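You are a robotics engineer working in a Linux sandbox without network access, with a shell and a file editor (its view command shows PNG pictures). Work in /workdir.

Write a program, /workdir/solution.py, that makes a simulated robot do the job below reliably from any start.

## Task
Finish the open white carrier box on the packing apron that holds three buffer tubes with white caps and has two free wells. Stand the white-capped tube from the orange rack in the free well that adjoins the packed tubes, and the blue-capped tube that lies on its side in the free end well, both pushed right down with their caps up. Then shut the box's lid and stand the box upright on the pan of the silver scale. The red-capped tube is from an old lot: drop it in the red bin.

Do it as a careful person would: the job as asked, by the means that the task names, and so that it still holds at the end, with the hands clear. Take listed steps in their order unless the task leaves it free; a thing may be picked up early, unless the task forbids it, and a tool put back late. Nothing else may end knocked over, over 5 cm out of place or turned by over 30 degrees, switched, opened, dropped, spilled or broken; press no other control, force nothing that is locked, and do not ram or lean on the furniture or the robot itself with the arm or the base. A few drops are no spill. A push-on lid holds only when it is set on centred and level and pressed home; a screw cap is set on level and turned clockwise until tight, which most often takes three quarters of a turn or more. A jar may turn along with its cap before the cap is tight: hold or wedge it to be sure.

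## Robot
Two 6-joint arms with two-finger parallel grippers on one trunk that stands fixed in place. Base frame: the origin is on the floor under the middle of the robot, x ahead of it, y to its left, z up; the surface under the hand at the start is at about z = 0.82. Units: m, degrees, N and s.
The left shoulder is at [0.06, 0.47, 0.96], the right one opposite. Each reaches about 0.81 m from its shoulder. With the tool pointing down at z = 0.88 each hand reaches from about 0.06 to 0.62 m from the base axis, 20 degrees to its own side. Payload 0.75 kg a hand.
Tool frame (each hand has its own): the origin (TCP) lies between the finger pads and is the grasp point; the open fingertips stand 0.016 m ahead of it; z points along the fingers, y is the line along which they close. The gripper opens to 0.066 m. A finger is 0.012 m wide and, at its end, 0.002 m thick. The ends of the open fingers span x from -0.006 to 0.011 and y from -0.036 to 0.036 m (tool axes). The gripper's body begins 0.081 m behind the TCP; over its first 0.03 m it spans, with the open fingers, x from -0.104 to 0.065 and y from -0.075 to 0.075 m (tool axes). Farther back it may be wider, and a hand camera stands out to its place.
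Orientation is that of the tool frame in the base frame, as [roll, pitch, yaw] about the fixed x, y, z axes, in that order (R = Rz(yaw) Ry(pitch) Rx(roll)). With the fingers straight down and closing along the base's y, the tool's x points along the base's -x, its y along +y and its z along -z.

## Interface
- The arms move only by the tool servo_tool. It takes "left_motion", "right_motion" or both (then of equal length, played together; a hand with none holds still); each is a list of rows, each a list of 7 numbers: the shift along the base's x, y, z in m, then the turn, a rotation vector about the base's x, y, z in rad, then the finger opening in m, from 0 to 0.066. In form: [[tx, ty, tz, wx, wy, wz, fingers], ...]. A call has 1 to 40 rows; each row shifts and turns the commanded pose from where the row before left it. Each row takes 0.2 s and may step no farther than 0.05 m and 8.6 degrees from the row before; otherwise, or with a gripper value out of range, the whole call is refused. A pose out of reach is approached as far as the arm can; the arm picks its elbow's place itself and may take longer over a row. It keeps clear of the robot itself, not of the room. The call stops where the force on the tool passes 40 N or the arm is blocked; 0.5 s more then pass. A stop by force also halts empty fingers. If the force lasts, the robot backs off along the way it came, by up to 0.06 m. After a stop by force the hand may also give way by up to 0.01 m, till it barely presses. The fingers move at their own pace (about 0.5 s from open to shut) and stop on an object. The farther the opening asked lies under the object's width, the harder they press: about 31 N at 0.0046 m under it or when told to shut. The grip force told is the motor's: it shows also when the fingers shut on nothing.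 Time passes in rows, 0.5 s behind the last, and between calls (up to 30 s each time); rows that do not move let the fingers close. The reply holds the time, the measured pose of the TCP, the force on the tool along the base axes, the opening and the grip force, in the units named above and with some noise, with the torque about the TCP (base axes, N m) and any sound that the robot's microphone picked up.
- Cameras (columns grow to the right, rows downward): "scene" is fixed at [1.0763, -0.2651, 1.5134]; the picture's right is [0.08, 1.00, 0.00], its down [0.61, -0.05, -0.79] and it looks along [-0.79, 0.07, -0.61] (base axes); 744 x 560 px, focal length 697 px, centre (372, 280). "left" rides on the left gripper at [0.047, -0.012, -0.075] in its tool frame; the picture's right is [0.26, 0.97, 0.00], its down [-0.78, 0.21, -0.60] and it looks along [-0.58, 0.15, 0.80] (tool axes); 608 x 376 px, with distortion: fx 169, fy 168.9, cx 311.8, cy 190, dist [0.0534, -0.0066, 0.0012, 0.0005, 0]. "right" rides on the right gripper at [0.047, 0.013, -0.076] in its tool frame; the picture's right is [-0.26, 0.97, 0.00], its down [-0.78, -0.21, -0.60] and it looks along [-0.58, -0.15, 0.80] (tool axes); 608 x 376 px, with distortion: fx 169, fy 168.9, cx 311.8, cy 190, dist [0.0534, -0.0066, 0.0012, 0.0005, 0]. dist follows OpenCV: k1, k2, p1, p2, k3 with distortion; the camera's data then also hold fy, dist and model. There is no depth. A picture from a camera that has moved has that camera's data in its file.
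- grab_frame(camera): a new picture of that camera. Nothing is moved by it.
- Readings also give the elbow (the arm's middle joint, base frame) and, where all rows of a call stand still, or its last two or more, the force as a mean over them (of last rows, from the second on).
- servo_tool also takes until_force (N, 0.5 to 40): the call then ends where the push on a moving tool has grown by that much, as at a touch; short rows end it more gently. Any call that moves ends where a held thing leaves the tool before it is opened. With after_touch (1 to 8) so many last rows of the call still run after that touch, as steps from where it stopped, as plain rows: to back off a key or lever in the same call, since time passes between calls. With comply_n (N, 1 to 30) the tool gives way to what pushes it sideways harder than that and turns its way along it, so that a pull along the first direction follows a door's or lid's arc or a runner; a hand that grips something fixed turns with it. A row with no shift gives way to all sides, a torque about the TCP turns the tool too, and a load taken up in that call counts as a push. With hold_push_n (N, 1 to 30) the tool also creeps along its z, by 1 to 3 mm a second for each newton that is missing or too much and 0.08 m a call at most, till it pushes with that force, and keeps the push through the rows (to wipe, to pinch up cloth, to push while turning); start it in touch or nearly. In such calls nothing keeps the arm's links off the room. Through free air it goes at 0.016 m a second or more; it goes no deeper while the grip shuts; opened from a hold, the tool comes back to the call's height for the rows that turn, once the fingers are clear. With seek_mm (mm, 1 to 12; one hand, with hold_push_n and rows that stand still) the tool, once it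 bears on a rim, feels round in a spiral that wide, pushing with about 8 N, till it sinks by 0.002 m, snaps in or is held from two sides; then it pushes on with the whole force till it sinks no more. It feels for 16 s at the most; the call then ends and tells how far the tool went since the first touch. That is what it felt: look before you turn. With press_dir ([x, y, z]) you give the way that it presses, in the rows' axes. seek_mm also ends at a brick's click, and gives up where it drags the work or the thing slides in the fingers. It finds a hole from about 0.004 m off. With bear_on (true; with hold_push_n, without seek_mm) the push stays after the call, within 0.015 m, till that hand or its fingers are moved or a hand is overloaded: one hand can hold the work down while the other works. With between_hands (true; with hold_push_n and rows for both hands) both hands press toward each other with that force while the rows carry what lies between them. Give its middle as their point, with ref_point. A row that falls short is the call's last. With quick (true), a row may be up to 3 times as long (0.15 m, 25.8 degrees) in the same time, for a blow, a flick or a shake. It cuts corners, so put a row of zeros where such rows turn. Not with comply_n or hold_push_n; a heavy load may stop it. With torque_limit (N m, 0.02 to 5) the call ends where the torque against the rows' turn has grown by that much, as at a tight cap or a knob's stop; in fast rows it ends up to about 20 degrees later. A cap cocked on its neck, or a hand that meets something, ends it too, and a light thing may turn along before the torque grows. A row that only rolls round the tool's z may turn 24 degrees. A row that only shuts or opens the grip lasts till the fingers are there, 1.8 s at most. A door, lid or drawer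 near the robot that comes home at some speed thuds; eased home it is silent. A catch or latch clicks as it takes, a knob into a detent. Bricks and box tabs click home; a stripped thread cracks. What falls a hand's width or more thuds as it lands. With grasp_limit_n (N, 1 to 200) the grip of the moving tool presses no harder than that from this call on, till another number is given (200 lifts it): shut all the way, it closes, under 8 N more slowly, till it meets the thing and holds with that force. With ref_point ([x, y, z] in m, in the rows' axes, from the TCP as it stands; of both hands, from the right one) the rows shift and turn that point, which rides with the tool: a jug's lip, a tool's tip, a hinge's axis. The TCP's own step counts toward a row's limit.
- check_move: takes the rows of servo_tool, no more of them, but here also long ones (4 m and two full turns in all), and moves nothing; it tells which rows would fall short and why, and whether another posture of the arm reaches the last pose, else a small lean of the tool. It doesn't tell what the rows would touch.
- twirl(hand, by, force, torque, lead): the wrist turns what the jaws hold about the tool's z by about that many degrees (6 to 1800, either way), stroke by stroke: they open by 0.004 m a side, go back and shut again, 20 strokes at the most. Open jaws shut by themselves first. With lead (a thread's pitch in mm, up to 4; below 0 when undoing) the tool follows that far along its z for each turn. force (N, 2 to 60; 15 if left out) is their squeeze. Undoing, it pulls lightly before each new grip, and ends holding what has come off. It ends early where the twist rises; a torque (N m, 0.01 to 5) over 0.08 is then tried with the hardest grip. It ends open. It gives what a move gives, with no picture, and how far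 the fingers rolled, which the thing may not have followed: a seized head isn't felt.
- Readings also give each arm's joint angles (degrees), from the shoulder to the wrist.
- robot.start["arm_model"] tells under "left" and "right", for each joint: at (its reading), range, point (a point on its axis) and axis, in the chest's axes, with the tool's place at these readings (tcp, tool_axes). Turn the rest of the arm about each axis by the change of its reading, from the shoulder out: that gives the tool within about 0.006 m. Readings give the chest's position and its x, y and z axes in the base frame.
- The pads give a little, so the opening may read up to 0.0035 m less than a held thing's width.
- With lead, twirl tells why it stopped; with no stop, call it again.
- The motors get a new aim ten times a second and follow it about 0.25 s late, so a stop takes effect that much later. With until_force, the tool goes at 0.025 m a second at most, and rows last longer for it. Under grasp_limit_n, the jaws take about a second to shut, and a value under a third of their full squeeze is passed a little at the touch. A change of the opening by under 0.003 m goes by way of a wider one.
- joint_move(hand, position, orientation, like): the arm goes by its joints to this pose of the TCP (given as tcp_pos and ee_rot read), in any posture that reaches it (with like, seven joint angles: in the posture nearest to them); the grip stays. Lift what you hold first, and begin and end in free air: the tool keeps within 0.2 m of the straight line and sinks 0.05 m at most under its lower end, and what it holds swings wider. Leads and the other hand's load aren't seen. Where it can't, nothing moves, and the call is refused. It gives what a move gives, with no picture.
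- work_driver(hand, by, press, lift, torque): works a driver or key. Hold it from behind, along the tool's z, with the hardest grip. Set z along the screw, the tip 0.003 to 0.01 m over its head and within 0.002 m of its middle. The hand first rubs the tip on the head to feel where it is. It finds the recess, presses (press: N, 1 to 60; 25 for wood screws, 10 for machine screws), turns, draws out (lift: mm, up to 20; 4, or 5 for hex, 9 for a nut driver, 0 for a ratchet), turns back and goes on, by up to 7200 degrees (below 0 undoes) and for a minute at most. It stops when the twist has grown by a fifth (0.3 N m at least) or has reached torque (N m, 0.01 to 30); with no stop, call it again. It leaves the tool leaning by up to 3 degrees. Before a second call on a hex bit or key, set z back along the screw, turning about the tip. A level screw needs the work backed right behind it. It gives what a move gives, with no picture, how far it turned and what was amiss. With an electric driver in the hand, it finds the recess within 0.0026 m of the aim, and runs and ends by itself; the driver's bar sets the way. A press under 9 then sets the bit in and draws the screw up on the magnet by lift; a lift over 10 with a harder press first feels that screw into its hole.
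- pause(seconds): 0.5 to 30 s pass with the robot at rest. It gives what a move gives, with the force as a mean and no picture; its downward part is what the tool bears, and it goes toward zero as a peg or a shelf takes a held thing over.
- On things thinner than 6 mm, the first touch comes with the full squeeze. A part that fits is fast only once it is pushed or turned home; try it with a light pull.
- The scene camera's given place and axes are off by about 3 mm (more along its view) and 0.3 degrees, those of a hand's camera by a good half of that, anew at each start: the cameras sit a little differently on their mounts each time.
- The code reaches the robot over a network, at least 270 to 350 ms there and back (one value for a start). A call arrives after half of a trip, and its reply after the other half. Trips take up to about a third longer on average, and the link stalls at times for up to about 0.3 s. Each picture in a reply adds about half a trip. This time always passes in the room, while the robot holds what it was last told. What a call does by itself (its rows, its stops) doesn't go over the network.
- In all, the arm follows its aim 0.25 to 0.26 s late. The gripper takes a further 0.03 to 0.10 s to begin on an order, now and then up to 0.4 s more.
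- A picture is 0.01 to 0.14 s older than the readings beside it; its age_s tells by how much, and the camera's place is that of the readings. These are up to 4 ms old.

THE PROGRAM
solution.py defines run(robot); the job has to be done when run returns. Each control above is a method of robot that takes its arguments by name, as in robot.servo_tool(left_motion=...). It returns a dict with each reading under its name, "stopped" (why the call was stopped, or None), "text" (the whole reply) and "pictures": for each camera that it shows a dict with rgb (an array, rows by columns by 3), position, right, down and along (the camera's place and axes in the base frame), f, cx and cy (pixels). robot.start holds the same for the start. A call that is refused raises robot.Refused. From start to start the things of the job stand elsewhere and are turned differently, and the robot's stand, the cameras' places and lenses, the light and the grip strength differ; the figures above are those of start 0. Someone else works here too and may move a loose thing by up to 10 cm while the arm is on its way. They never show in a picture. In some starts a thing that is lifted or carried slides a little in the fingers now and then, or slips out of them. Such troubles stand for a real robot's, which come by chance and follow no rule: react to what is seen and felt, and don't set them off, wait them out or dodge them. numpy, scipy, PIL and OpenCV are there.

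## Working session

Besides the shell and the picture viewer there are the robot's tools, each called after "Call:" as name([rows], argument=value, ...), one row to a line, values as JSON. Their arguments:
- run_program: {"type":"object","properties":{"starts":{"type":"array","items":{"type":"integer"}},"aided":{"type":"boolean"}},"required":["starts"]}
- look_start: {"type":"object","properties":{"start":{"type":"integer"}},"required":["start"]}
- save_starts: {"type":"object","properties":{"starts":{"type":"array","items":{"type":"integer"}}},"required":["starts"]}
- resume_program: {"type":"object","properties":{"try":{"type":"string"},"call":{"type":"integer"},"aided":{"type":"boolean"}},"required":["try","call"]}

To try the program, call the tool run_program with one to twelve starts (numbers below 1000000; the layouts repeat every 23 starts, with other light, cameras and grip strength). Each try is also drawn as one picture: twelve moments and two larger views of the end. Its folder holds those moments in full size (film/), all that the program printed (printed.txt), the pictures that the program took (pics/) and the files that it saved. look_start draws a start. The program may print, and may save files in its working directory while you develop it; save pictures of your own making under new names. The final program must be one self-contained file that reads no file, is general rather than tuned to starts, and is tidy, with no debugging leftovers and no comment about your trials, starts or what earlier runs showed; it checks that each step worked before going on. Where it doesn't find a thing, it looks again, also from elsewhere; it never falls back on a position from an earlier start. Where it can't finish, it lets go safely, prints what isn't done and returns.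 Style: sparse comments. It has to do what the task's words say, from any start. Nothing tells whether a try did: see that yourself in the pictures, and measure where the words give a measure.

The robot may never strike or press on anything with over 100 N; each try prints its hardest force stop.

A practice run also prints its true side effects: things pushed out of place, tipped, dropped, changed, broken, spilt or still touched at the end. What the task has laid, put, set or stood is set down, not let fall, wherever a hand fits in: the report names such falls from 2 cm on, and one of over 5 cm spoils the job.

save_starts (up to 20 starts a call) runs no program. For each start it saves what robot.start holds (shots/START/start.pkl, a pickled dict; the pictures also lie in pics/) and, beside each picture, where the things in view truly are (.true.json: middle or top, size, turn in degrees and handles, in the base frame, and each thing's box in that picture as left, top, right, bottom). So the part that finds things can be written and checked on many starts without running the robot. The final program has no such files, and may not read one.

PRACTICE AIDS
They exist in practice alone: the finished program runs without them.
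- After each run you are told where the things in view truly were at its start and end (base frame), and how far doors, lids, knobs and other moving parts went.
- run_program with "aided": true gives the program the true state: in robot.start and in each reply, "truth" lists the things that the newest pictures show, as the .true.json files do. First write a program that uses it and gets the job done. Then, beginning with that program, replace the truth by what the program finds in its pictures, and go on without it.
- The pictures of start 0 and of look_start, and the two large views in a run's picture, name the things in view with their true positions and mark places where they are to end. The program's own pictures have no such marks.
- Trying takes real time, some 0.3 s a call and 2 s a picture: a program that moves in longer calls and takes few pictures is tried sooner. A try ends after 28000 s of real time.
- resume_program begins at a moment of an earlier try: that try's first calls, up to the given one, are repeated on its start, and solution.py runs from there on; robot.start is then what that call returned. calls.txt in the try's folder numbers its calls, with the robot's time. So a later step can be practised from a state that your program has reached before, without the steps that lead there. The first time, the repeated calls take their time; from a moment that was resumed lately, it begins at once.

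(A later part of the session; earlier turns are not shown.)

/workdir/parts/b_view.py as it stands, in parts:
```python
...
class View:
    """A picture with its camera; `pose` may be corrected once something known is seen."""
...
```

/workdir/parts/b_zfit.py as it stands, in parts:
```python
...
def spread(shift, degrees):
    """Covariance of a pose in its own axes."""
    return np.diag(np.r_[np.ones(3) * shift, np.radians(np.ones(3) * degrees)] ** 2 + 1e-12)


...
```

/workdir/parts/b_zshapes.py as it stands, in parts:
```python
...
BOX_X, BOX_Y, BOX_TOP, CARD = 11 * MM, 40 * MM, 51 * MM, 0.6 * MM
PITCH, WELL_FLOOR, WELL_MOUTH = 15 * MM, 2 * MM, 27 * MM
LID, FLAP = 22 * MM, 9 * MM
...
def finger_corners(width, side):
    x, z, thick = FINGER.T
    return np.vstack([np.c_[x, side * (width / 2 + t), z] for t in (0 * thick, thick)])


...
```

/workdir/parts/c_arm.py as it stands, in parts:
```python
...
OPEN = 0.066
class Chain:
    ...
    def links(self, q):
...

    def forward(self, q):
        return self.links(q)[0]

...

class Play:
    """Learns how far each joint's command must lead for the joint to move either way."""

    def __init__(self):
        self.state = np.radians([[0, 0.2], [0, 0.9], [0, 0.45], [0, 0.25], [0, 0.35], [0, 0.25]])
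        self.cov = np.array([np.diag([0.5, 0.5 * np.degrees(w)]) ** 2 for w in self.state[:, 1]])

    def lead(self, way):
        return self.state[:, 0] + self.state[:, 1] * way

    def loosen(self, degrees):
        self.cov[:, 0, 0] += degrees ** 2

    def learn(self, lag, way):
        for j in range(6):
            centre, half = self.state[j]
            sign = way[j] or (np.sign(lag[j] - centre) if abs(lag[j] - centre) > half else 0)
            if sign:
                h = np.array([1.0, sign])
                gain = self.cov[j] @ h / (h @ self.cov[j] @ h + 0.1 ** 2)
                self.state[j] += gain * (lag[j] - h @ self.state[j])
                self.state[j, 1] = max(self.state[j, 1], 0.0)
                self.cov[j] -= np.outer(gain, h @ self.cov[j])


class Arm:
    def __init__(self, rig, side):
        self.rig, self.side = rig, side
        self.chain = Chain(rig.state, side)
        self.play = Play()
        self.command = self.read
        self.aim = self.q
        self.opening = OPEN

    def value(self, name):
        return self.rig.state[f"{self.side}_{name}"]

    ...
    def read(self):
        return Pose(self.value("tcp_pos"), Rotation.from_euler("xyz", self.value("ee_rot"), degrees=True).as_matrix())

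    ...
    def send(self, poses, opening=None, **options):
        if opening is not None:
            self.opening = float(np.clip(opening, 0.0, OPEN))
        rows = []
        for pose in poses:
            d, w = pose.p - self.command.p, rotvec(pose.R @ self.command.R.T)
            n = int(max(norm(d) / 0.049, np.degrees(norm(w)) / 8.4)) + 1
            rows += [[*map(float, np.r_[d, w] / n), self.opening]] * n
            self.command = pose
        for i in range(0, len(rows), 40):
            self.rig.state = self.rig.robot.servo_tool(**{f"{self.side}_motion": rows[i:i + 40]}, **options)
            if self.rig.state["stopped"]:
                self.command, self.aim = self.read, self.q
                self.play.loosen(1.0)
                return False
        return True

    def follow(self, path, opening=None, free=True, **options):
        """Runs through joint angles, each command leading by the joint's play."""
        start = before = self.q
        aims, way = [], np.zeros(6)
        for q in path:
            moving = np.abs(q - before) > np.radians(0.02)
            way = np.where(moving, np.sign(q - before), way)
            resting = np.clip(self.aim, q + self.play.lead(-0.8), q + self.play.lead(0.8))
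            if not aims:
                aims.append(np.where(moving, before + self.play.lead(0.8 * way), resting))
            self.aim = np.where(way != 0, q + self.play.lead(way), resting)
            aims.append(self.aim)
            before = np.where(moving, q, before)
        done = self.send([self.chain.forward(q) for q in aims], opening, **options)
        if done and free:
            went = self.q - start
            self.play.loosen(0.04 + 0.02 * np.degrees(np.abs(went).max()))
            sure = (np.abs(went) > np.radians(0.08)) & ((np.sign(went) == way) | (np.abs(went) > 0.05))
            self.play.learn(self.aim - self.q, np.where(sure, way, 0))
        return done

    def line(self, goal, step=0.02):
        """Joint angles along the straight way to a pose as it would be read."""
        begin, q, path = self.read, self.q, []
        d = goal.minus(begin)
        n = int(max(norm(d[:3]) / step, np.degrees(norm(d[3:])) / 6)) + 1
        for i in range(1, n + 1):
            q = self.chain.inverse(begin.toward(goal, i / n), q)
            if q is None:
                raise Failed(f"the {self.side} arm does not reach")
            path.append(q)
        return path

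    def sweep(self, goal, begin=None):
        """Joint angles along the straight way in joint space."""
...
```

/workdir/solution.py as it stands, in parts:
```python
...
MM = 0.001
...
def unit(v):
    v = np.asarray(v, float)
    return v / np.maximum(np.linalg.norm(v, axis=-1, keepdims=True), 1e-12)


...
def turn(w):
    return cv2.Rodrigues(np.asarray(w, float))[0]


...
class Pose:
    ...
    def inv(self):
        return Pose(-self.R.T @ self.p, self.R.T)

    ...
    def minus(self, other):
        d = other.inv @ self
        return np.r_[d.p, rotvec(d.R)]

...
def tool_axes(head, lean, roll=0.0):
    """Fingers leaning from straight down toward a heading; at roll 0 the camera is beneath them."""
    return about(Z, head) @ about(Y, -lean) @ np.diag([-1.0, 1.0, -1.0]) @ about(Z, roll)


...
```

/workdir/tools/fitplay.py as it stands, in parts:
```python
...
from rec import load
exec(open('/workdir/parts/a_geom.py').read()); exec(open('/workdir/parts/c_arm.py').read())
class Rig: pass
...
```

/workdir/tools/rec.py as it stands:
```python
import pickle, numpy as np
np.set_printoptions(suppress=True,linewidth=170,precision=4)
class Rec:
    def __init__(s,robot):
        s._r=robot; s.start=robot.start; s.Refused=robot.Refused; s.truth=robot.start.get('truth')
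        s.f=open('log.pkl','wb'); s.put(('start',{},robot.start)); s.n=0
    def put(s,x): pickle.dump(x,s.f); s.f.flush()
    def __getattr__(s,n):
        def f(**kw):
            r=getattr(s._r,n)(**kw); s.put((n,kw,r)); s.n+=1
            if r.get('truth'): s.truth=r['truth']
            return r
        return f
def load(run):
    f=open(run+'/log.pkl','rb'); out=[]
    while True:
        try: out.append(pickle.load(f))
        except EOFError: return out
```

View /workdir/v/a.png

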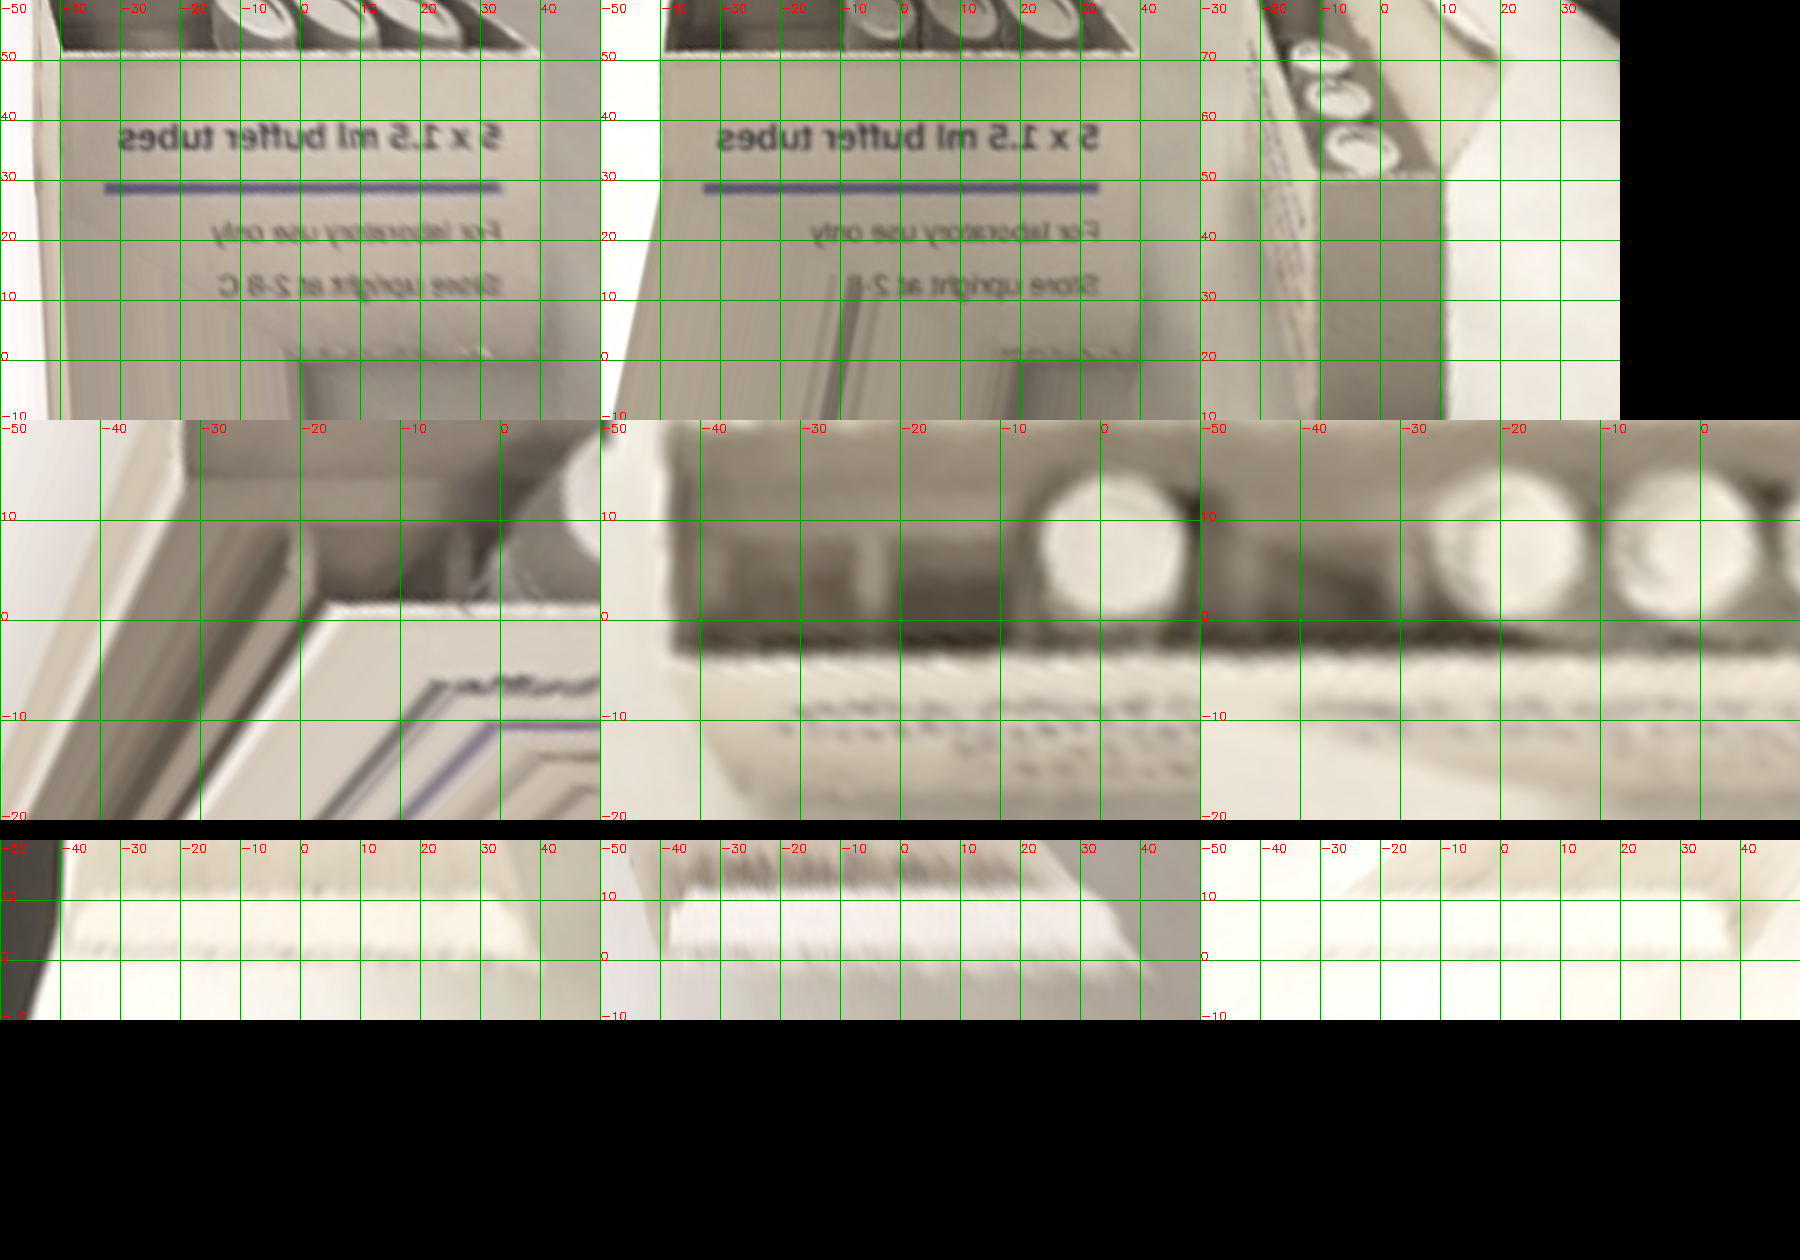

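```bash
cd /workdir; sed -i 's/^STRIPE = .*/STRIPE = (28.7 * MM, 1.8 * MM, 32.8 * MM)/; s/15 \* MM, 2 \* MM, 27 \* MM/15 * MM, 2 * MM, 32 * MM/; s/^LID, FLAP = .*/LID, FLAP = 22 * MM, 11 * MM/' parts/b_zshapes.py
python3 - <<'E'
s=open('parts/c_arm.py').read()
a=s.index('class Play:'); b=s.index('class Arm:')
s=s[:a]+'''class Play:
    """Learns by how much each joint's command must lead it: friction, sag and a drifting rest.

    The last six states are the error in the commanded pose that the program keeps track of."""

    def __init__(self):
        self.state = np.radians(np.r_[0.2, 1.05, 0.45, 0.22, 0.22, 0.25, 0, 2.4, 0.8, 2, 1.5, 0, np.zeros(12)])
        self.cov = np.diag(np.radians(np.r_[0.08, 0.25, 0.15, 0.1, 0.1, 0.12, 0, 0.8, 0.8, 1.5, 1.5, 0, [0.1] * 6, [0] * 6]) ** 2)
        self.forget_command()

    def forget_command(self):
        self.cov[18:, :] = self.cov[:, 18:] = 0
        self.cov[18:, 18:] = spread(0.01, 1.5)

    def lead(self, J, way):
        return self.state[:6] * way + self.state[6:12] * J[2] + self.state[12:18]

    def learn(self, J, R, lag, way, travel):
        self.cov[12:18, 12:18] += np.diag(np.radians(0.02 + 0.004 * np.degrees(travel) * np.ones(6)) ** 2)
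        inverse = J.T @ np.linalg.inv(J @ J.T + 1e-5 * np.eye(6))
        H = np.hstack([np.diag(way), np.diag(J[2]), np.eye(6), inverse[:, :3], inverse[:, 3:] @ R])
        noise = np.diag(np.where(way == 0, self.state[:6], 0) ** 2 + np.radians(0.08) ** 2)
        noise = noise + inverse @ spread(0.2 * MM, 0.15) @ inverse.T
        gain = self.cov @ H.T @ np.linalg.inv(H @ self.cov @ H.T + noise)
        self.state += gain @ (lag - self.lead(J, way))
        self.cov -= gain @ H @ self.cov
        self.state[:6] = np.maximum(self.state[:6], np.radians(0.03))
        error, self.state[18:] = self.state[18:].copy(), 0
        return error


'''+s[b:]
s=s.replace('''    def forward(self, q):''','''    def jacobian(self, q):
        now, axes, points = self.links(q)
        return np.vstack([np.cross(axes, now.p - points).T, axes.T])

    def forward(self, q):''')
s=s.replace('''        self.opening = OPEN

''','''        self.opening = OPEN
        self.learn(np.zeros(6), 0.0)

''',1)
a=s.index('    def follow('); b=s.index('    def line(')
s=s[:a]+'''    def learn(self, way, travel):
        q = self.q
        error = self.play.learn(self.chain.jacobian(q), self.read.R, self.aim - q, way, travel)
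        self.command = Pose(self.command.p - error[:3], self.command.R @ turn(-error[3:]))
        aim = self.chain.inverse(self.command, self.aim)
        self.aim = self.aim if aim is None else aim

    def follow(self, path, opening=None, free=True, **options):
        """Runs through joint angles, each command leading by the joint's play."""
        start = before = self.q
        aims, way = [], np.zeros(6)
        for q in path:
            J = self.chain.jacobian(q)
            moving = np.abs(q - before) > np.radians(0.02)
            way = np.where(moving, np.sign(q - before), way)
            resting = np.clip(self.aim, q + self.play.lead(J, -0.7), q + self.play.lead(J, 0.7))
            if not aims:
                aims.append(np.where(moving, before + self.play.lead(J, 0.8 * way), resting))
            self.aim = np.where(way != 0, q + self.play.lead(J, way), resting)
            aims.append(self.aim)
            before = np.where(moving, q, before)
        done = self.send([self.chain.forward(q) for q in aims], opening, **options)
        if done and free:
            went = self.q - start
            sure = (np.abs(went) > np.radians(0.12)) & ((np.sign(went) == way) | (np.abs(went) > 0.05))
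            self.learn(np.where(sure, way, 0), np.abs(went).max())
        return done

'''+s[b:]
s=s.replace('''                self.play.loosen(1.0)
''','''                self.play.forget_command()
                self.learn(np.zeros(6), 0.0)
''')
open('parts/c_arm.py','w').write(s)
E
cat >> parts/b_zshapes.py <<'E'


def block_points(low, high, step=0.02):
    axes = [np.linspace(a, b, int((b - a) / step) + 2) for a, b in zip(low, high)]
    return np.stack(np.meshgrid(*axes), -1).reshape(-1, 3)


HAND_BODY = np.vstack([block_points(np.array(low) * MM, np.array(high) * MM) for low, high in (
    ((-22, -75, -125), (30, 75, -81)), ((35, -24, -100), (65, 24, -75)),
    ((-104, -23, -125), (-25, 23, -81)), ((-35, -35, -235), (35, 35, -130)))])
E
cat >> tools/rec.py <<'E'
_log=[]
def note(*a):
    if not _log: _log.append(open('notes.txt','w'))
    print(*a,file=_log[0],flush=True)
E
cat > exp1.py <<'E'


import sys; sys.path.insert(0,'/workdir/tools')
from rec import Rec,note
class Rig:
    def __init__(s,robot): s.robot=robot; s.state=robot.start
def run(robot):
    robot=Rec(robot); rig=Rig(robot); L,R=Arm(rig,'left'),Arm(rig,'right')
    T=robot.start['truth']; T=T['things'] if isinstance(T,dict) else T
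    by=[t for t in T if t['name']=='carrier box' and t['centre'][0]<.45][0]['centre'][1]
    rng=np.random.default_rng(1); tgt=np.array([.4,by,.86])
    for a,o,sg in ((L,R,1),(R,L,-1)):
        o.follow(o.sweep(np.radians([10,-10,100,0,80,10])))
        mount=a.read.inv@View(robot.start['pictures'][a.side]).pose; n=0
        while n<16:
            Rt=tool_axes(-sg*50+rng.uniform(-60,60),rng.uniform(0,65),rng.choice([0,0,180,90,-90])+rng.uniform(-30,30))
            look=Rt@mount.R@unit([rng.uniform(-.4,.4),rng.uniform(-.6,-.2),1])
            if look[2]>-.5 or look[0]<.05: continue
            goal=Pose(tgt-look*rng.uniform(.14,.24)-Rt@mount.p,Rt)
            q=a.chain.inverse(goal,np.radians([45,20,80,0,50,rng.uniform(-150,150)]),100)
            if q is None or (q<a.chain.low+.1).any() or (q>a.chain.high-.1).any() or q[4]<.25 or q[2]<.5 or abs(q[3])>1.8: continue
            path=a.sweep(q); pts=np.vstack([HAND_BODY,finger_corners(OPEN,1),finger_corners(OPEN,-1)])
            if min((a.chain.forward(x)@pts)[:,2].min() for x in path)<.935: continue
            a.follow(path); n+=1
            note(a.side[0],np.degrees(q).round(0),'err',((a.read.p-goal.p)*1e3).round(1),np.degrees(goal.minus(a.read)[3:]).round(1),np.degrees(a.play.state[:12]).round(2),rig.state['stopped'] or '')
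            robot.grab_frame(camera=a.side)
E
cat parts/*.py exp1.py > solution.py
```

```text
(no output)
```

Call:
run_program(starts=[0,3,8], aided=true)

```text
start 0: the program ran to its end; ended at 142 s after 66 calls; force stops 0; side effects: none; picture: runs/007_start0/film.png
truly, at the start (base frame, m): packed small tube middle [0.636, -0.112, 0.846], turned -90.0 degrees; fourth well of the carrier box in dial pocket 3 top [0.4, 0.065, 0.822], turned -90.0 degrees; loose small tube middle [0.433, -0.073, 0.826], turned 0.0 degrees; last well of the carrier box in dial pocket 3 top [0.4, 0.05, 0.822], turned -90.0 degrees; box lid middle [0.417, 0.08, 0.883], turned to 120.0 degrees (shut 0.0, open 115.0); carrier box middle [0.4, 0.08, 0.845], turned -90.0 degrees; check scale pan top [0.368, -0.18, 0.838], turned -90.0 degrees; red-capped old-lot tube middle [0.53, -0.331, 0.83], turned -101.0 degrees; reject bin middle [0.351, -0.458, 0.855], turned 18.0 degrees; packed small tube middle [0.4, 0.08, 0.845], turned -16.0 degrees; packed small tube middle [0.4, 0.095, 0.845], turned -53.0 degrees; packed small tube middle [0.4, 0.11, 0.845], turned -90.0 degrees; check scale tare button middle [0.292, -0.225, 0.839], slid to -0.0 (shut 0.0, open 0.002); check scale middle [0.35, -0.18, 0.829], turned -90.0 degrees; box lid middle [0.567, 0.0, 0.889], turned to 120.0 degrees (shut 0.0, open 115.0); carrier box middle [0.55, 0.0, 0.851], turned -90.0 degrees
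truly, at the end (base frame, m): packed small tube middle [0.636, -0.112, 0.846], turned -90.0 degrees; fourth well of the carrier box in dial pocket 3 top [0.4, 0.065, 0.822], turned -90.0 degrees; loose small tube middle [0.433, -0.073, 0.826], turned 0.0 degrees; last well of the carrier box in dial pocket 3 top [0.4, 0.05, 0.822], turned -90.0 degrees; box lid middle [0.417, 0.08, 0.883], turned to 120.0 degrees (shut 0.0, open 115.0); carrier box middle [0.4, 0.08, 0.845], turned -90.0 degrees; check scale pan top [0.368, -0.18, 0.838], turned -90.0 degrees; red-capped old-lot tube middle [0.53, -0.331, 0.83], turned -101.0 degrees; reject bin middle [0.351, -0.458, 0.855], turned 18.0 degrees; check scale middle [0.35, -0.18, 0.829], turned -90.0 degrees; box lid middle [0.567, 0.0, 0.889], turned to 120.0 degrees (shut 0.0, open 115.0); carrier box middle [0.55, 0.0, 0.851], turned -90.0 degrees; packed small tube middle [0.4, 0.08, 0.845], turned -16.0 degrees; check scale tare button middle [0.292, -0.225, 0.839], slid to -0.0 (shut 0.0, open 0.002); check button middle [0.546, 0.398, 0.895], slid to -0.0 (shut 0.0, open 0.004); packed small tube middle [0.4, 0.095, 0.845], turned -53.0 degrees
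truly, parts that move: box lid turns from 0 (shut) to 115 (open) degrees: 120 at the start, 120 to 120 on the way, 120 at the end; check scale tare button slides from 0 (shut) to 2 (open) mm: -0 at the start, -0 to -0 on the way, -0 at the end; box lid turns from 0 (shut) to 115 (open) degrees: 120 at the start, 120 to 120 on the way, 120 at the end; box lid turns from 0 (shut) to 115 (open) degrees: 120 at the start, 120 to 120 on the way, 120 at the end; print button slides from 0 (shut) to 4 (open) mm: -0 at the start, -0 to -0 on the way, -0 at the end; printer lid turns from 0 (shut) to 105 (open) degrees: -0 at the start, -0 to -0 on the way, -0 at the end; check button slides from 0 (shut) to 4 (open) mm: -0 at the start, -0 to -0 on the way, -0 at the end; index button slides from 0 (shut) to 4 (open) mm: -0 at the start, -0 to -0 on the way, -0 at the end

start 3: the program ran to its end; ended at 133 s after 66 calls; force stops 0; side effects: none; picture: runs/007_start3/film.png
truly, at the start (base frame, m): packed small tube middle [0.636, -0.062, 0.846], turned -90.0 degrees; fourth well of the carrier box in dial pocket 3 top [0.4, 0.115, 0.822], turned -90.0 degrees; loose small tube middle [0.433, -0.023, 0.826], turned 0.0 degrees; last well of the carrier box in dial pocket 3 top [0.4, 0.1, 0.822], turned -90.0 degrees; box lid middle [0.417, 0.13, 0.883], turned to 120.0 degrees (shut 0.0, open 115.0); carrier box middle [0.4, 0.13, 0.845], turned -90.0 degrees; check scale pan top [0.368, -0.13, 0.838], turned -90.0 degrees; red-capped old-lot tube middle [0.53, -0.281, 0.83], turned -101.0 degrees; reject bin middle [0.298, -0.388, 0.855], turned -175.0 degrees; check scale tare button middle [0.292, -0.175, 0.839], slid to -0.0 (shut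 0.0, open 0.002); check scale middle [0.35, -0.13, 0.829], turned -90.0 degrees; packed small tube middle [0.4, 0.13, 0.845], turned -16.0 degrees; packed small tube middle [0.4, 0.145, 0.845], turned -53.0 degrees; packed small tube middle [0.4, 0.16, 0.845], turned -90.0 degrees; box lid middle [0.567, 0.05, 0.889], turned to 120.0 degrees (shut 0.0, open 115.0); carrier box middle [0.55, 0.05, 0.851], turned -90.0 degrees
truly, at the end (base frame, m): packed small tube middle [0.636, -0.062, 0.846], turned -90.0 degrees; fourth well of the carrier box in dial pocket 3 top [0.4, 0.115, 0.822], turned -90.0 degrees; loose small tube middle [0.433, -0.023, 0.826], turned 0.0 degrees; last well of the carrier box in dial pocket 3 top [0.4, 0.1, 0.822], turned -90.0 degrees; box lid middle [0.417, 0.13, 0.883], turned to 120.0 degrees (shut 0.0, open 115.0); carrier box middle [0.4, 0.13, 0.845], turned -90.0 degrees; check scale pan top [0.368, -0.13, 0.838], turned -90.0 degrees; red-capped old-lot tube middle [0.53, -0.281, 0.83], turned -101.0 degrees; reject bin middle [0.298, -0.388, 0.855], turned -175.0 degrees; check scale middle [0.35, -0.13, 0.829], turned -90.0 degrees; steel tray middle [0.535, -0.285, 0.828], turned -95.0 degrees; check button middle [0.546, 0.449, 0.895], slid to -0.0 (shut 0.0, open 0.004); check scale tare button middle [0.292, -0.175, 0.839], slid to -0.0 (shut 0.0, open 0.002); tube rack middle [0.645, -0.115, 0.831], turned -94.0 degrees; box lid middle [0.567, 0.05, 0.889], turned to 120.0 degrees (shut 0.0, open 115.0); carrier box middle [0.55, 0.05, 0.851], turned -90.0 degrees
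truly, parts that move: box lid turns from 0 (shut) to 115 (open) degrees: 120 at the start, 120 to 120 on the way, 120 at the end; check scale tare button slides from 0 (shut) to 2 (open) mm: -0 at the start, -0 to -0 on the way, -0 at the end; box lid turns from 0 (shut) to 115 (open) degrees: 120 at the start, 120 to 120 on the way, 120 at the end; box lid turns from 0 (shut) to 115 (open) degrees: 120 at the start, 120 to 120 on the way, 120 at the end; printer lid turns from 0 (shut) to 105 (open) degrees: -0 at the start, -0 to -0 on the way, -0 at the end; check button slides from 0 (shut) to 4 (open) mm: -0 at the start, -0 to -0 on the way, -0 at the end; hood light switch turns from 0 (shut) to 90 (open) degrees: 90 at the start, 90 to 90 on the way, 90 at the end; index button slides from 0 (shut) to 4 (open) mm: -0 at the start, -0 to -0 on the way, -0 at the end

start 8: the program ran to its end; ended at 138 s after 66 calls; force stops 0; side effects: none; picture: runs/007_start8/film.png
truly, at the start (base frame, m): packed small tube middle [0.636, -0.112, 0.846], turned -90.0 degrees; fourth well of the carrier box in dial pocket 3 top [0.4, 0.065, 0.822], turned -90.0 degrees; loose small tube middle [0.433, -0.073, 0.826], turned 0.0 degrees; last well of the carrier box in dial pocket 3 top [0.4, 0.05, 0.822], turned -90.0 degrees; box lid middle [0.417, 0.08, 0.883], turned to 120.0 degrees (shut 0.0, open 115.0); carrier box middle [0.4, 0.08, 0.845], turned -90.0 degrees; check scale pan top [0.368, -0.18, 0.838], turned -90.0 degrees; red-capped old-lot tube middle [0.53, -0.331, 0.83], turned -101.0 degrees; reject bin middle [0.283, -0.355, 0.855], turned -67.0 degrees; packed small tube middle [0.4, 0.08, 0.845], turned -16.0 degrees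; packed small tube middle [0.4, 0.095, 0.845], turned -53.0 degrees; packed small tube middle [0.4, 0.11, 0.845], turned -90.0 degrees; check scale tare button middle [0.292, -0.225, 0.839], slid to -0.0 (shut 0.0, open 0.002); check scale middle [0.35, -0.18, 0.829], turned -90.0 degrees; box lid middle [0.567, 0.0, 0.889], turned to 120.0 degrees (shut 0.0, open 115.0); carrier box middle [0.55, 0.0, 0.851], turned -90.0 degrees
truly, at the end (base frame, m): packed small tube middle [0.636, -0.112, 0.846], turned -90.0 degrees; fourth well of the carrier box in dial pocket 3 top [0.4, 0.065, 0.822], turned -90.0 degrees; loose small tube middle [0.433, -0.073, 0.826], turned 0.0 degrees; last well of the carrier box in dial pocket 3 top [0.4, 0.05, 0.822], turned -90.0 degrees; box lid middle [0.417, 0.08, 0.883], turned to 120.0 degrees (shut 0.0, open 115.0); carrier box middle [0.4, 0.08, 0.845], turned -90.0 degrees; check scale pan top [0.368, -0.18, 0.838], turned -90.0 degrees; red-capped old-lot tube middle [0.53, -0.331, 0.83], turned -101.0 degrees; reject bin middle [0.283, -0.355, 0.855], turned -67.0 degrees; box lid middle [0.567, 0.0, 0.889], turned to 120.0 degrees (shut 0.0, open 115.0); carrier box middle [0.55, 0.0, 0.851], turned -90.0 degrees; check scale middle [0.35, -0.18, 0.829], turned -90.0 degrees; packed small tube middle [0.4, 0.08, 0.845], turned -16.0 degrees; packed small tube middle [0.4, 0.095, 0.845], turned -53.0 degrees; check button middle [0.546, 0.399, 0.895], slid to -0.0 (shut 0.0, open 0.004); packed small tube middle [0.4, 0.11, 0.845], turned -90.0 degrees
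truly, parts that move: box lid turns from 0 (shut) to 115 (open) degrees: 120 at the start, 120 to 120 on the way, 120 at the end; check scale tare button slides from 0 (shut) to 2 (open) mm: -0 at the start, -0 to -0 on the way, -0 at the end; box lid turns from 0 (shut) to 115 (open) degrees: 120 at the start, 120 to 120 on the way, 120 at the end; box lid turns from 0 (shut) to 115 (open) degrees: 120 at the start, 120 to 120 on the way, 120 at the end; printer lid turns from 0 (shut) to 105 (open) degrees: -0 at the start, -0 to -0 on the way, -0 at the end; check button slides from 0 (shut) to 4 (open) mm: -0 at the start, -0 to -0 on the way, -0 at the end; emergency stop button slides from 0 (shut) to 7 (open) mm: 0 at the start, 0 to 0 on the way, 0 at the end; feeder switch turns from 0 (shut) to 90 (open) degrees: 0 at the start, 0 to 0 on the way, 0 at the end
```

```bash
cd /workdir; cut -c1-150 $(ls -d runs/* | tail -1)/notes.txt | awk 'NR%2==1'
```

```text
l [ 58.   8.  98. -12.  53.  16.] err [-0.4  1.   5.9] [-0.6 -0.   0. ] [0.2  1.04 0.47 0.22 0.24 0.25 0.   2.36 0.66 2.   1.78 0.  ] 
l [ 57.  17.  79. -19.  62. -72.] err [ 0.6  1.3 -2.6] [-0.3 -0.2  0.1] [0.21 0.99 0.61 0.24 0.31 0.24 0.   2.45 0.62 2.08 2.08 0.  ] 
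l [ 52.  20.  77.   3.  81. -64.] err [1.3 1.3 0.7] [-0.2 -0.   0.4] [0.2  0.98 0.6  0.24 0.3  0.27 0.   2.48 0.68 2.05 2.02 0.  ] 
l [  43.   -4.  118.    3.   35. -169.] err [-1.1  1.2  0.4] [0.1 0.4 0.5] [0.19 0.98 0.59 0.24 0.28 0.29 0.   2.59 0.63 2.07 2.05 0.  ] 
l [  40.    2.  111.   22.   37. -114.] err [ 0.3 -1.5  1.8] [0.1 0.4 0.4] [0.2  0.99 0.62 0.23 0.3  0.3  0.   2.69 0.57 2.07 2.17 0.  ] 
l [57. 45. 38. -3. 96. 46.] err [-0.2  0.8  1. ] [-0.   0.5 -0.4] [0.2  0.99 0.6  0.21 0.29 0.3  0.   3.   0.2  1.85 2.02 0.  ] 
l [ 58.  21.  72.  -8.  81. 146.] err [0.  0.6 0.3] [-0.1  0.3 -0.4] [0.2  1.02 0.6  0.22 0.27 0.3  0.   2.9  0.12 2.01 2.08 0.  ] 
l [52. 36. 52. -1. 88.  5.] err [ 0.8 -0.5  2.9] [-0.3  0.4 -0. ] [0.2  1.02 0.6  0.22 0.28 0.3  0.   2.88 0.11 1.96 2.06 0.  ] 
r [ 37.  25.  86. -14.  17.  14.] err [-3.2 -2.3 -2.6] [ 0.  -0.1 -0.2] [0.23 1.17 0.7  0.22 0.24 0.26 0.   2.38 0.67 2.   1.57 0.  ] 
r [ 47.  31.  67. -43.  35.  27.] err [ 3.6 -1.1 -2.7] [-0.3 -0.2 -0.1] [0.2  1.42 0.78 0.23 0.27 0.29 0.   2.98 0.13 1.92 2.13 0.  ] 
r [ 49.  47.  36. -32.  61.  16.] err [0.4 0.7 0.6] [ 0.2 -0.3 -0.3] [0.2  1.41 0.77 0.28 0.29 0.24 0.   2.8  0.37 2.32 1.93 0.  ] 
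r [ 44.  23.  91. -54.  28.  65.] err [-0.6  0.1  1.4] [-0.  -0.2  0. ] [0.19 1.38 0.74 0.28 0.26 0.24 0.   2.84 0.44 2.3  1.5  0.  ] 
r [ 49.  37.  57. -39.  44.  28.] err [ 0.3 -0.3  1. ] [ 0.   0.  -0.1] [0.19 1.39 0.75 0.26 0.26 0.24 0.   2.79 0.45 2.46 1.52 0.  ] 
r [ 45.  31.  66. -33.  54.  39.] err [ 0.3  1.4 -2. ] [ 0.2 -0.2  0.4] [0.17 1.41 0.78 0.27 0.23 0.26 0.   2.6  0.58 2.97 1.13 0.  ] 
r [ 50.  36.  59. -22.  63.  47.] err [-0.9 -3.2 -2.9] [-0.4 -0.1  0.1] [0.16 1.4  0.74 0.26 0.2  0.25 0.   2.42 0.61 2.88 1.1  0.  ] 
r [ 45.  32.  72. -16.  32.  17.] err [-1.4  0.8  0.1] [ 0.3 -0.1 -0.4] [0.16 1.4  0.73 0.24 0.2  0.24 0.   2.49 0.48 2.8  1.05 0.  ] 
```

```bash
cd /workdir; ls; ls parts tools runs; wc -l parts/*.py tools/*.py exp1.py; cat parts/a_geom.py parts/b_view.py
```

```text
exp1.py
parts
pics
runs
shots
solution.py
start0
t.py
tools
v
parts:
a_geom.py
b_view.py
b_zfit.py
b_zshapes.py
c_arm.py

runs:
003_start0
004_start0
005_start0
006_start0
006_start3
007_start0
007_start3
007_start8

tools:
__pycache__
dead.py
dead2.py
dead3.py
dev.py
env.py
err0.py
fitplay.py
mont.py
rec.py
tab.py
   93 parts/a_geom.py
   66 parts/b_view.py
  163 parts/b_zfit.py
   83 parts/b_zshapes.py
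  175 parts/c_arm.py
   11 tools/dead.py
   14 tools/dead2.py
   11 tools/dead3.py
   54 tools/dev.py
   29 tools/env.py
   21 tools/err0.py
   28 tools/fitplay.py
   11 tools/mont.py
   22 tools/rec.py
   21 tools/tab.py
   26 exp1.py
  828 total
"""Packs two tubes into a carrier box, shuts it, stands it on the scale and bins the old tube."""
import cv2
import numpy as np
from scipy.spatial.transform import Rotation

MM = 0.001
X, Y, Z = np.eye(3)


class Failed(Exception):
    """A step could not be done."""


# ---------------------------------------------------------------- geometry

def unit(v):
    v = np.asarray(v, float)
    return v / np.maximum(np.linalg.norm(v, axis=-1, keepdims=True), 1e-12)


def norm(v):
    return float(np.linalg.norm(v))


def turn(w):
    return cv2.Rodrigues(np.asarray(w, float))[0]


def about(axis, degrees):
    return turn(unit(axis) * np.radians(degrees))


def rotvec(R):
    return Rotation.from_matrix(R).as_rotvec()


def angle(a, b):
    return float(np.degrees(np.arccos(np.clip(unit(a) @ unit(b), -1, 1))))


def heading(v):
    return float(np.degrees(np.arctan2(v[1], v[0])))


def wrap(degrees):
    return (degrees + 180) % 360 - 180


def aligning(a, b):
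    """The shortest rotation that takes direction a to direction b."""
    return about(np.cross(a, b), angle(a, b))


class Pose:
    def __init__(self, p=(0, 0, 0), R=None):
        self.p = np.array(p, float)
        self.R = np.eye(3) if R is None else np.array(R, float)

    def __matmul__(self, other):
        if isinstance(other, Pose):
            return Pose(self.R @ other.p + self.p, self.R @ other.R)
        return np.asarray(other, float) @ self.R.T + self.p

    @property
    def inv(self):
        return Pose(-self.R.T @ self.p, self.R.T)

    @property
    def yaw(self):
        return heading(self.R[:, 0])

    def shifted(self, d):
        return Pose(self.p + d, self.R)

    def nudged(self, d):
        """Shifted by d[:3] and turned by d[3:], both in its own axes."""
        return self @ Pose(d[:3], turn(d[3:]))

    def minus(self, other):
        d = other.inv @ self
        return np.r_[d.p, rotvec(d.R)]

    def toward(self, other, share):
        return self.nudged(other.minus(self) * share)


def flat(x, y, z, yaw):
    return Pose((x, y, z), about(Z, yaw))


def tool_axes(head, lean, roll=0.0):
    """Fingers leaning from straight down toward a heading; at roll 0 the camera is beneath them."""
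    return about(Z, head) @ about(Y, -lean) @ np.diag([-1.0, 1.0, -1.0]) @ about(Z, roll)


# ---------------------------------------------------------------- pictures

GREY, BLUE, RED, ORANGE = range(4)


class View:
    """A picture with its camera; `pose` may be corrected once something known is seen."""

    def __init__(self, picture):
        self.rgb = np.asarray(picture["rgb"])
        self.height, self.width = self.rgb.shape[:2]
        axes = np.array([picture["right"], picture["down"], picture["along"]]).T
        self.pose = Pose(picture["position"], Rotation.from_matrix(axes).as_matrix())
        self.f = np.array([picture["f"], picture.get("fy", picture["f"])])
        self.centre = np.array([picture["cx"], picture["cy"]]) - 0.5
        self.dist = np.array(picture.get("dist", np.zeros(5)), float)
        self.free = np.ones((self.height, self.width), np.uint8)
        image = cv2.GaussianBlur(self.rgb.astype(np.float32), (0, 0), 0.6)
        r, g, b = cv2.split(np.log(image + 25))
        grey = np.log(image.mean(axis=2) + 25)
        self.channels = [grey, 2 * (b - (r + g) / 2), r - (g + b) / 2, (r + g) / 2 - b]
        self._slopes = {}

    def project(self, points, pose=None):
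        c = (pose or self.pose).inv @ points
        xy = c[..., :2] / np.maximum(c[..., 2:], 1e-4)
        x, y = xy[..., 0], xy[..., 1]
        r2 = np.minimum(x * x + y * y, 5.5)
        k1, k2, p1, p2, k3 = self.dist
        bent = xy * (1 + r2 * (k1 + r2 * (k2 + r2 * k3)))[..., None]
        x, y = np.clip(x, -2.4, 2.4), np.clip(y, -2.4, 2.4)
        bent += np.stack([2 * p1 * x * y + p2 * (r2 + 2 * x * x), p1 * (r2 + 2 * y * y) + 2 * p2 * x * y], -1)
        return np.clip(bent * self.f + self.centre, -3000, 3000)

    def ray(self, pixels):
        pixels = np.asarray(pixels, float)
        xy = ((pixels - self.centre) / self.f).reshape(-1, 1, 2)
        xy = cv2.undistortPoints(xy, np.eye(3), self.dist).reshape(pixels.shape)
        return unit(np.concatenate([xy, np.ones_like(xy[..., :1])], -1) @ self.pose.R.T)

    def onto(self, pixels, z):
        ray = self.ray(pixels)
        return self.pose.p + ray * (z - self.pose.p[2]) / np.minimum(ray[..., 2:], -1e-3)

    def sees(self, pixels, margin=2):
        u, v = np.round(pixels[..., 0]).astype(int), np.round(pixels[..., 1]).astype(int)
        inside = (u >= margin) & (u < self.width - margin) & (v >= margin) & (v < self.height - margin)
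        return inside & (self.free[np.clip(v, 0, self.height - 1), np.clip(u, 0, self.width - 1)] > 0)

    def slopes(self, blur):
        """Each channel's slope, scaled toward unit length where it is strong."""
        if blur not in self._slopes:
            soft = [cv2.GaussianBlur(c, (0, 0), blur) for c in self.channels]
            slope = np.array([np.dstack([cv2.Sobel(c, -1, 1, 0), cv2.Sobel(c, -1, 0, 1)]) / 8 for c in soft])
            size = np.linalg.norm(slope, axis=-1, keepdims=True)
            self._slopes[blur] = slope / (size + 0.02 / blur) * self.free[..., None]
        return self._slopes[blur]


def sample(image, pixels, method=cv2.INTER_LINEAR):
    pixels = np.asarray(pixels, np.float32)
    grid = pixels.reshape(-1, pixels.shape[-2] if pixels.ndim > 1 else 1, 2)
    out = cv2.remap(image, grid, None, method, borderMode=cv2.BORDER_REPLICATE)
    return out.reshape(pixels.shape[:-1] + image.shape[2:])
```

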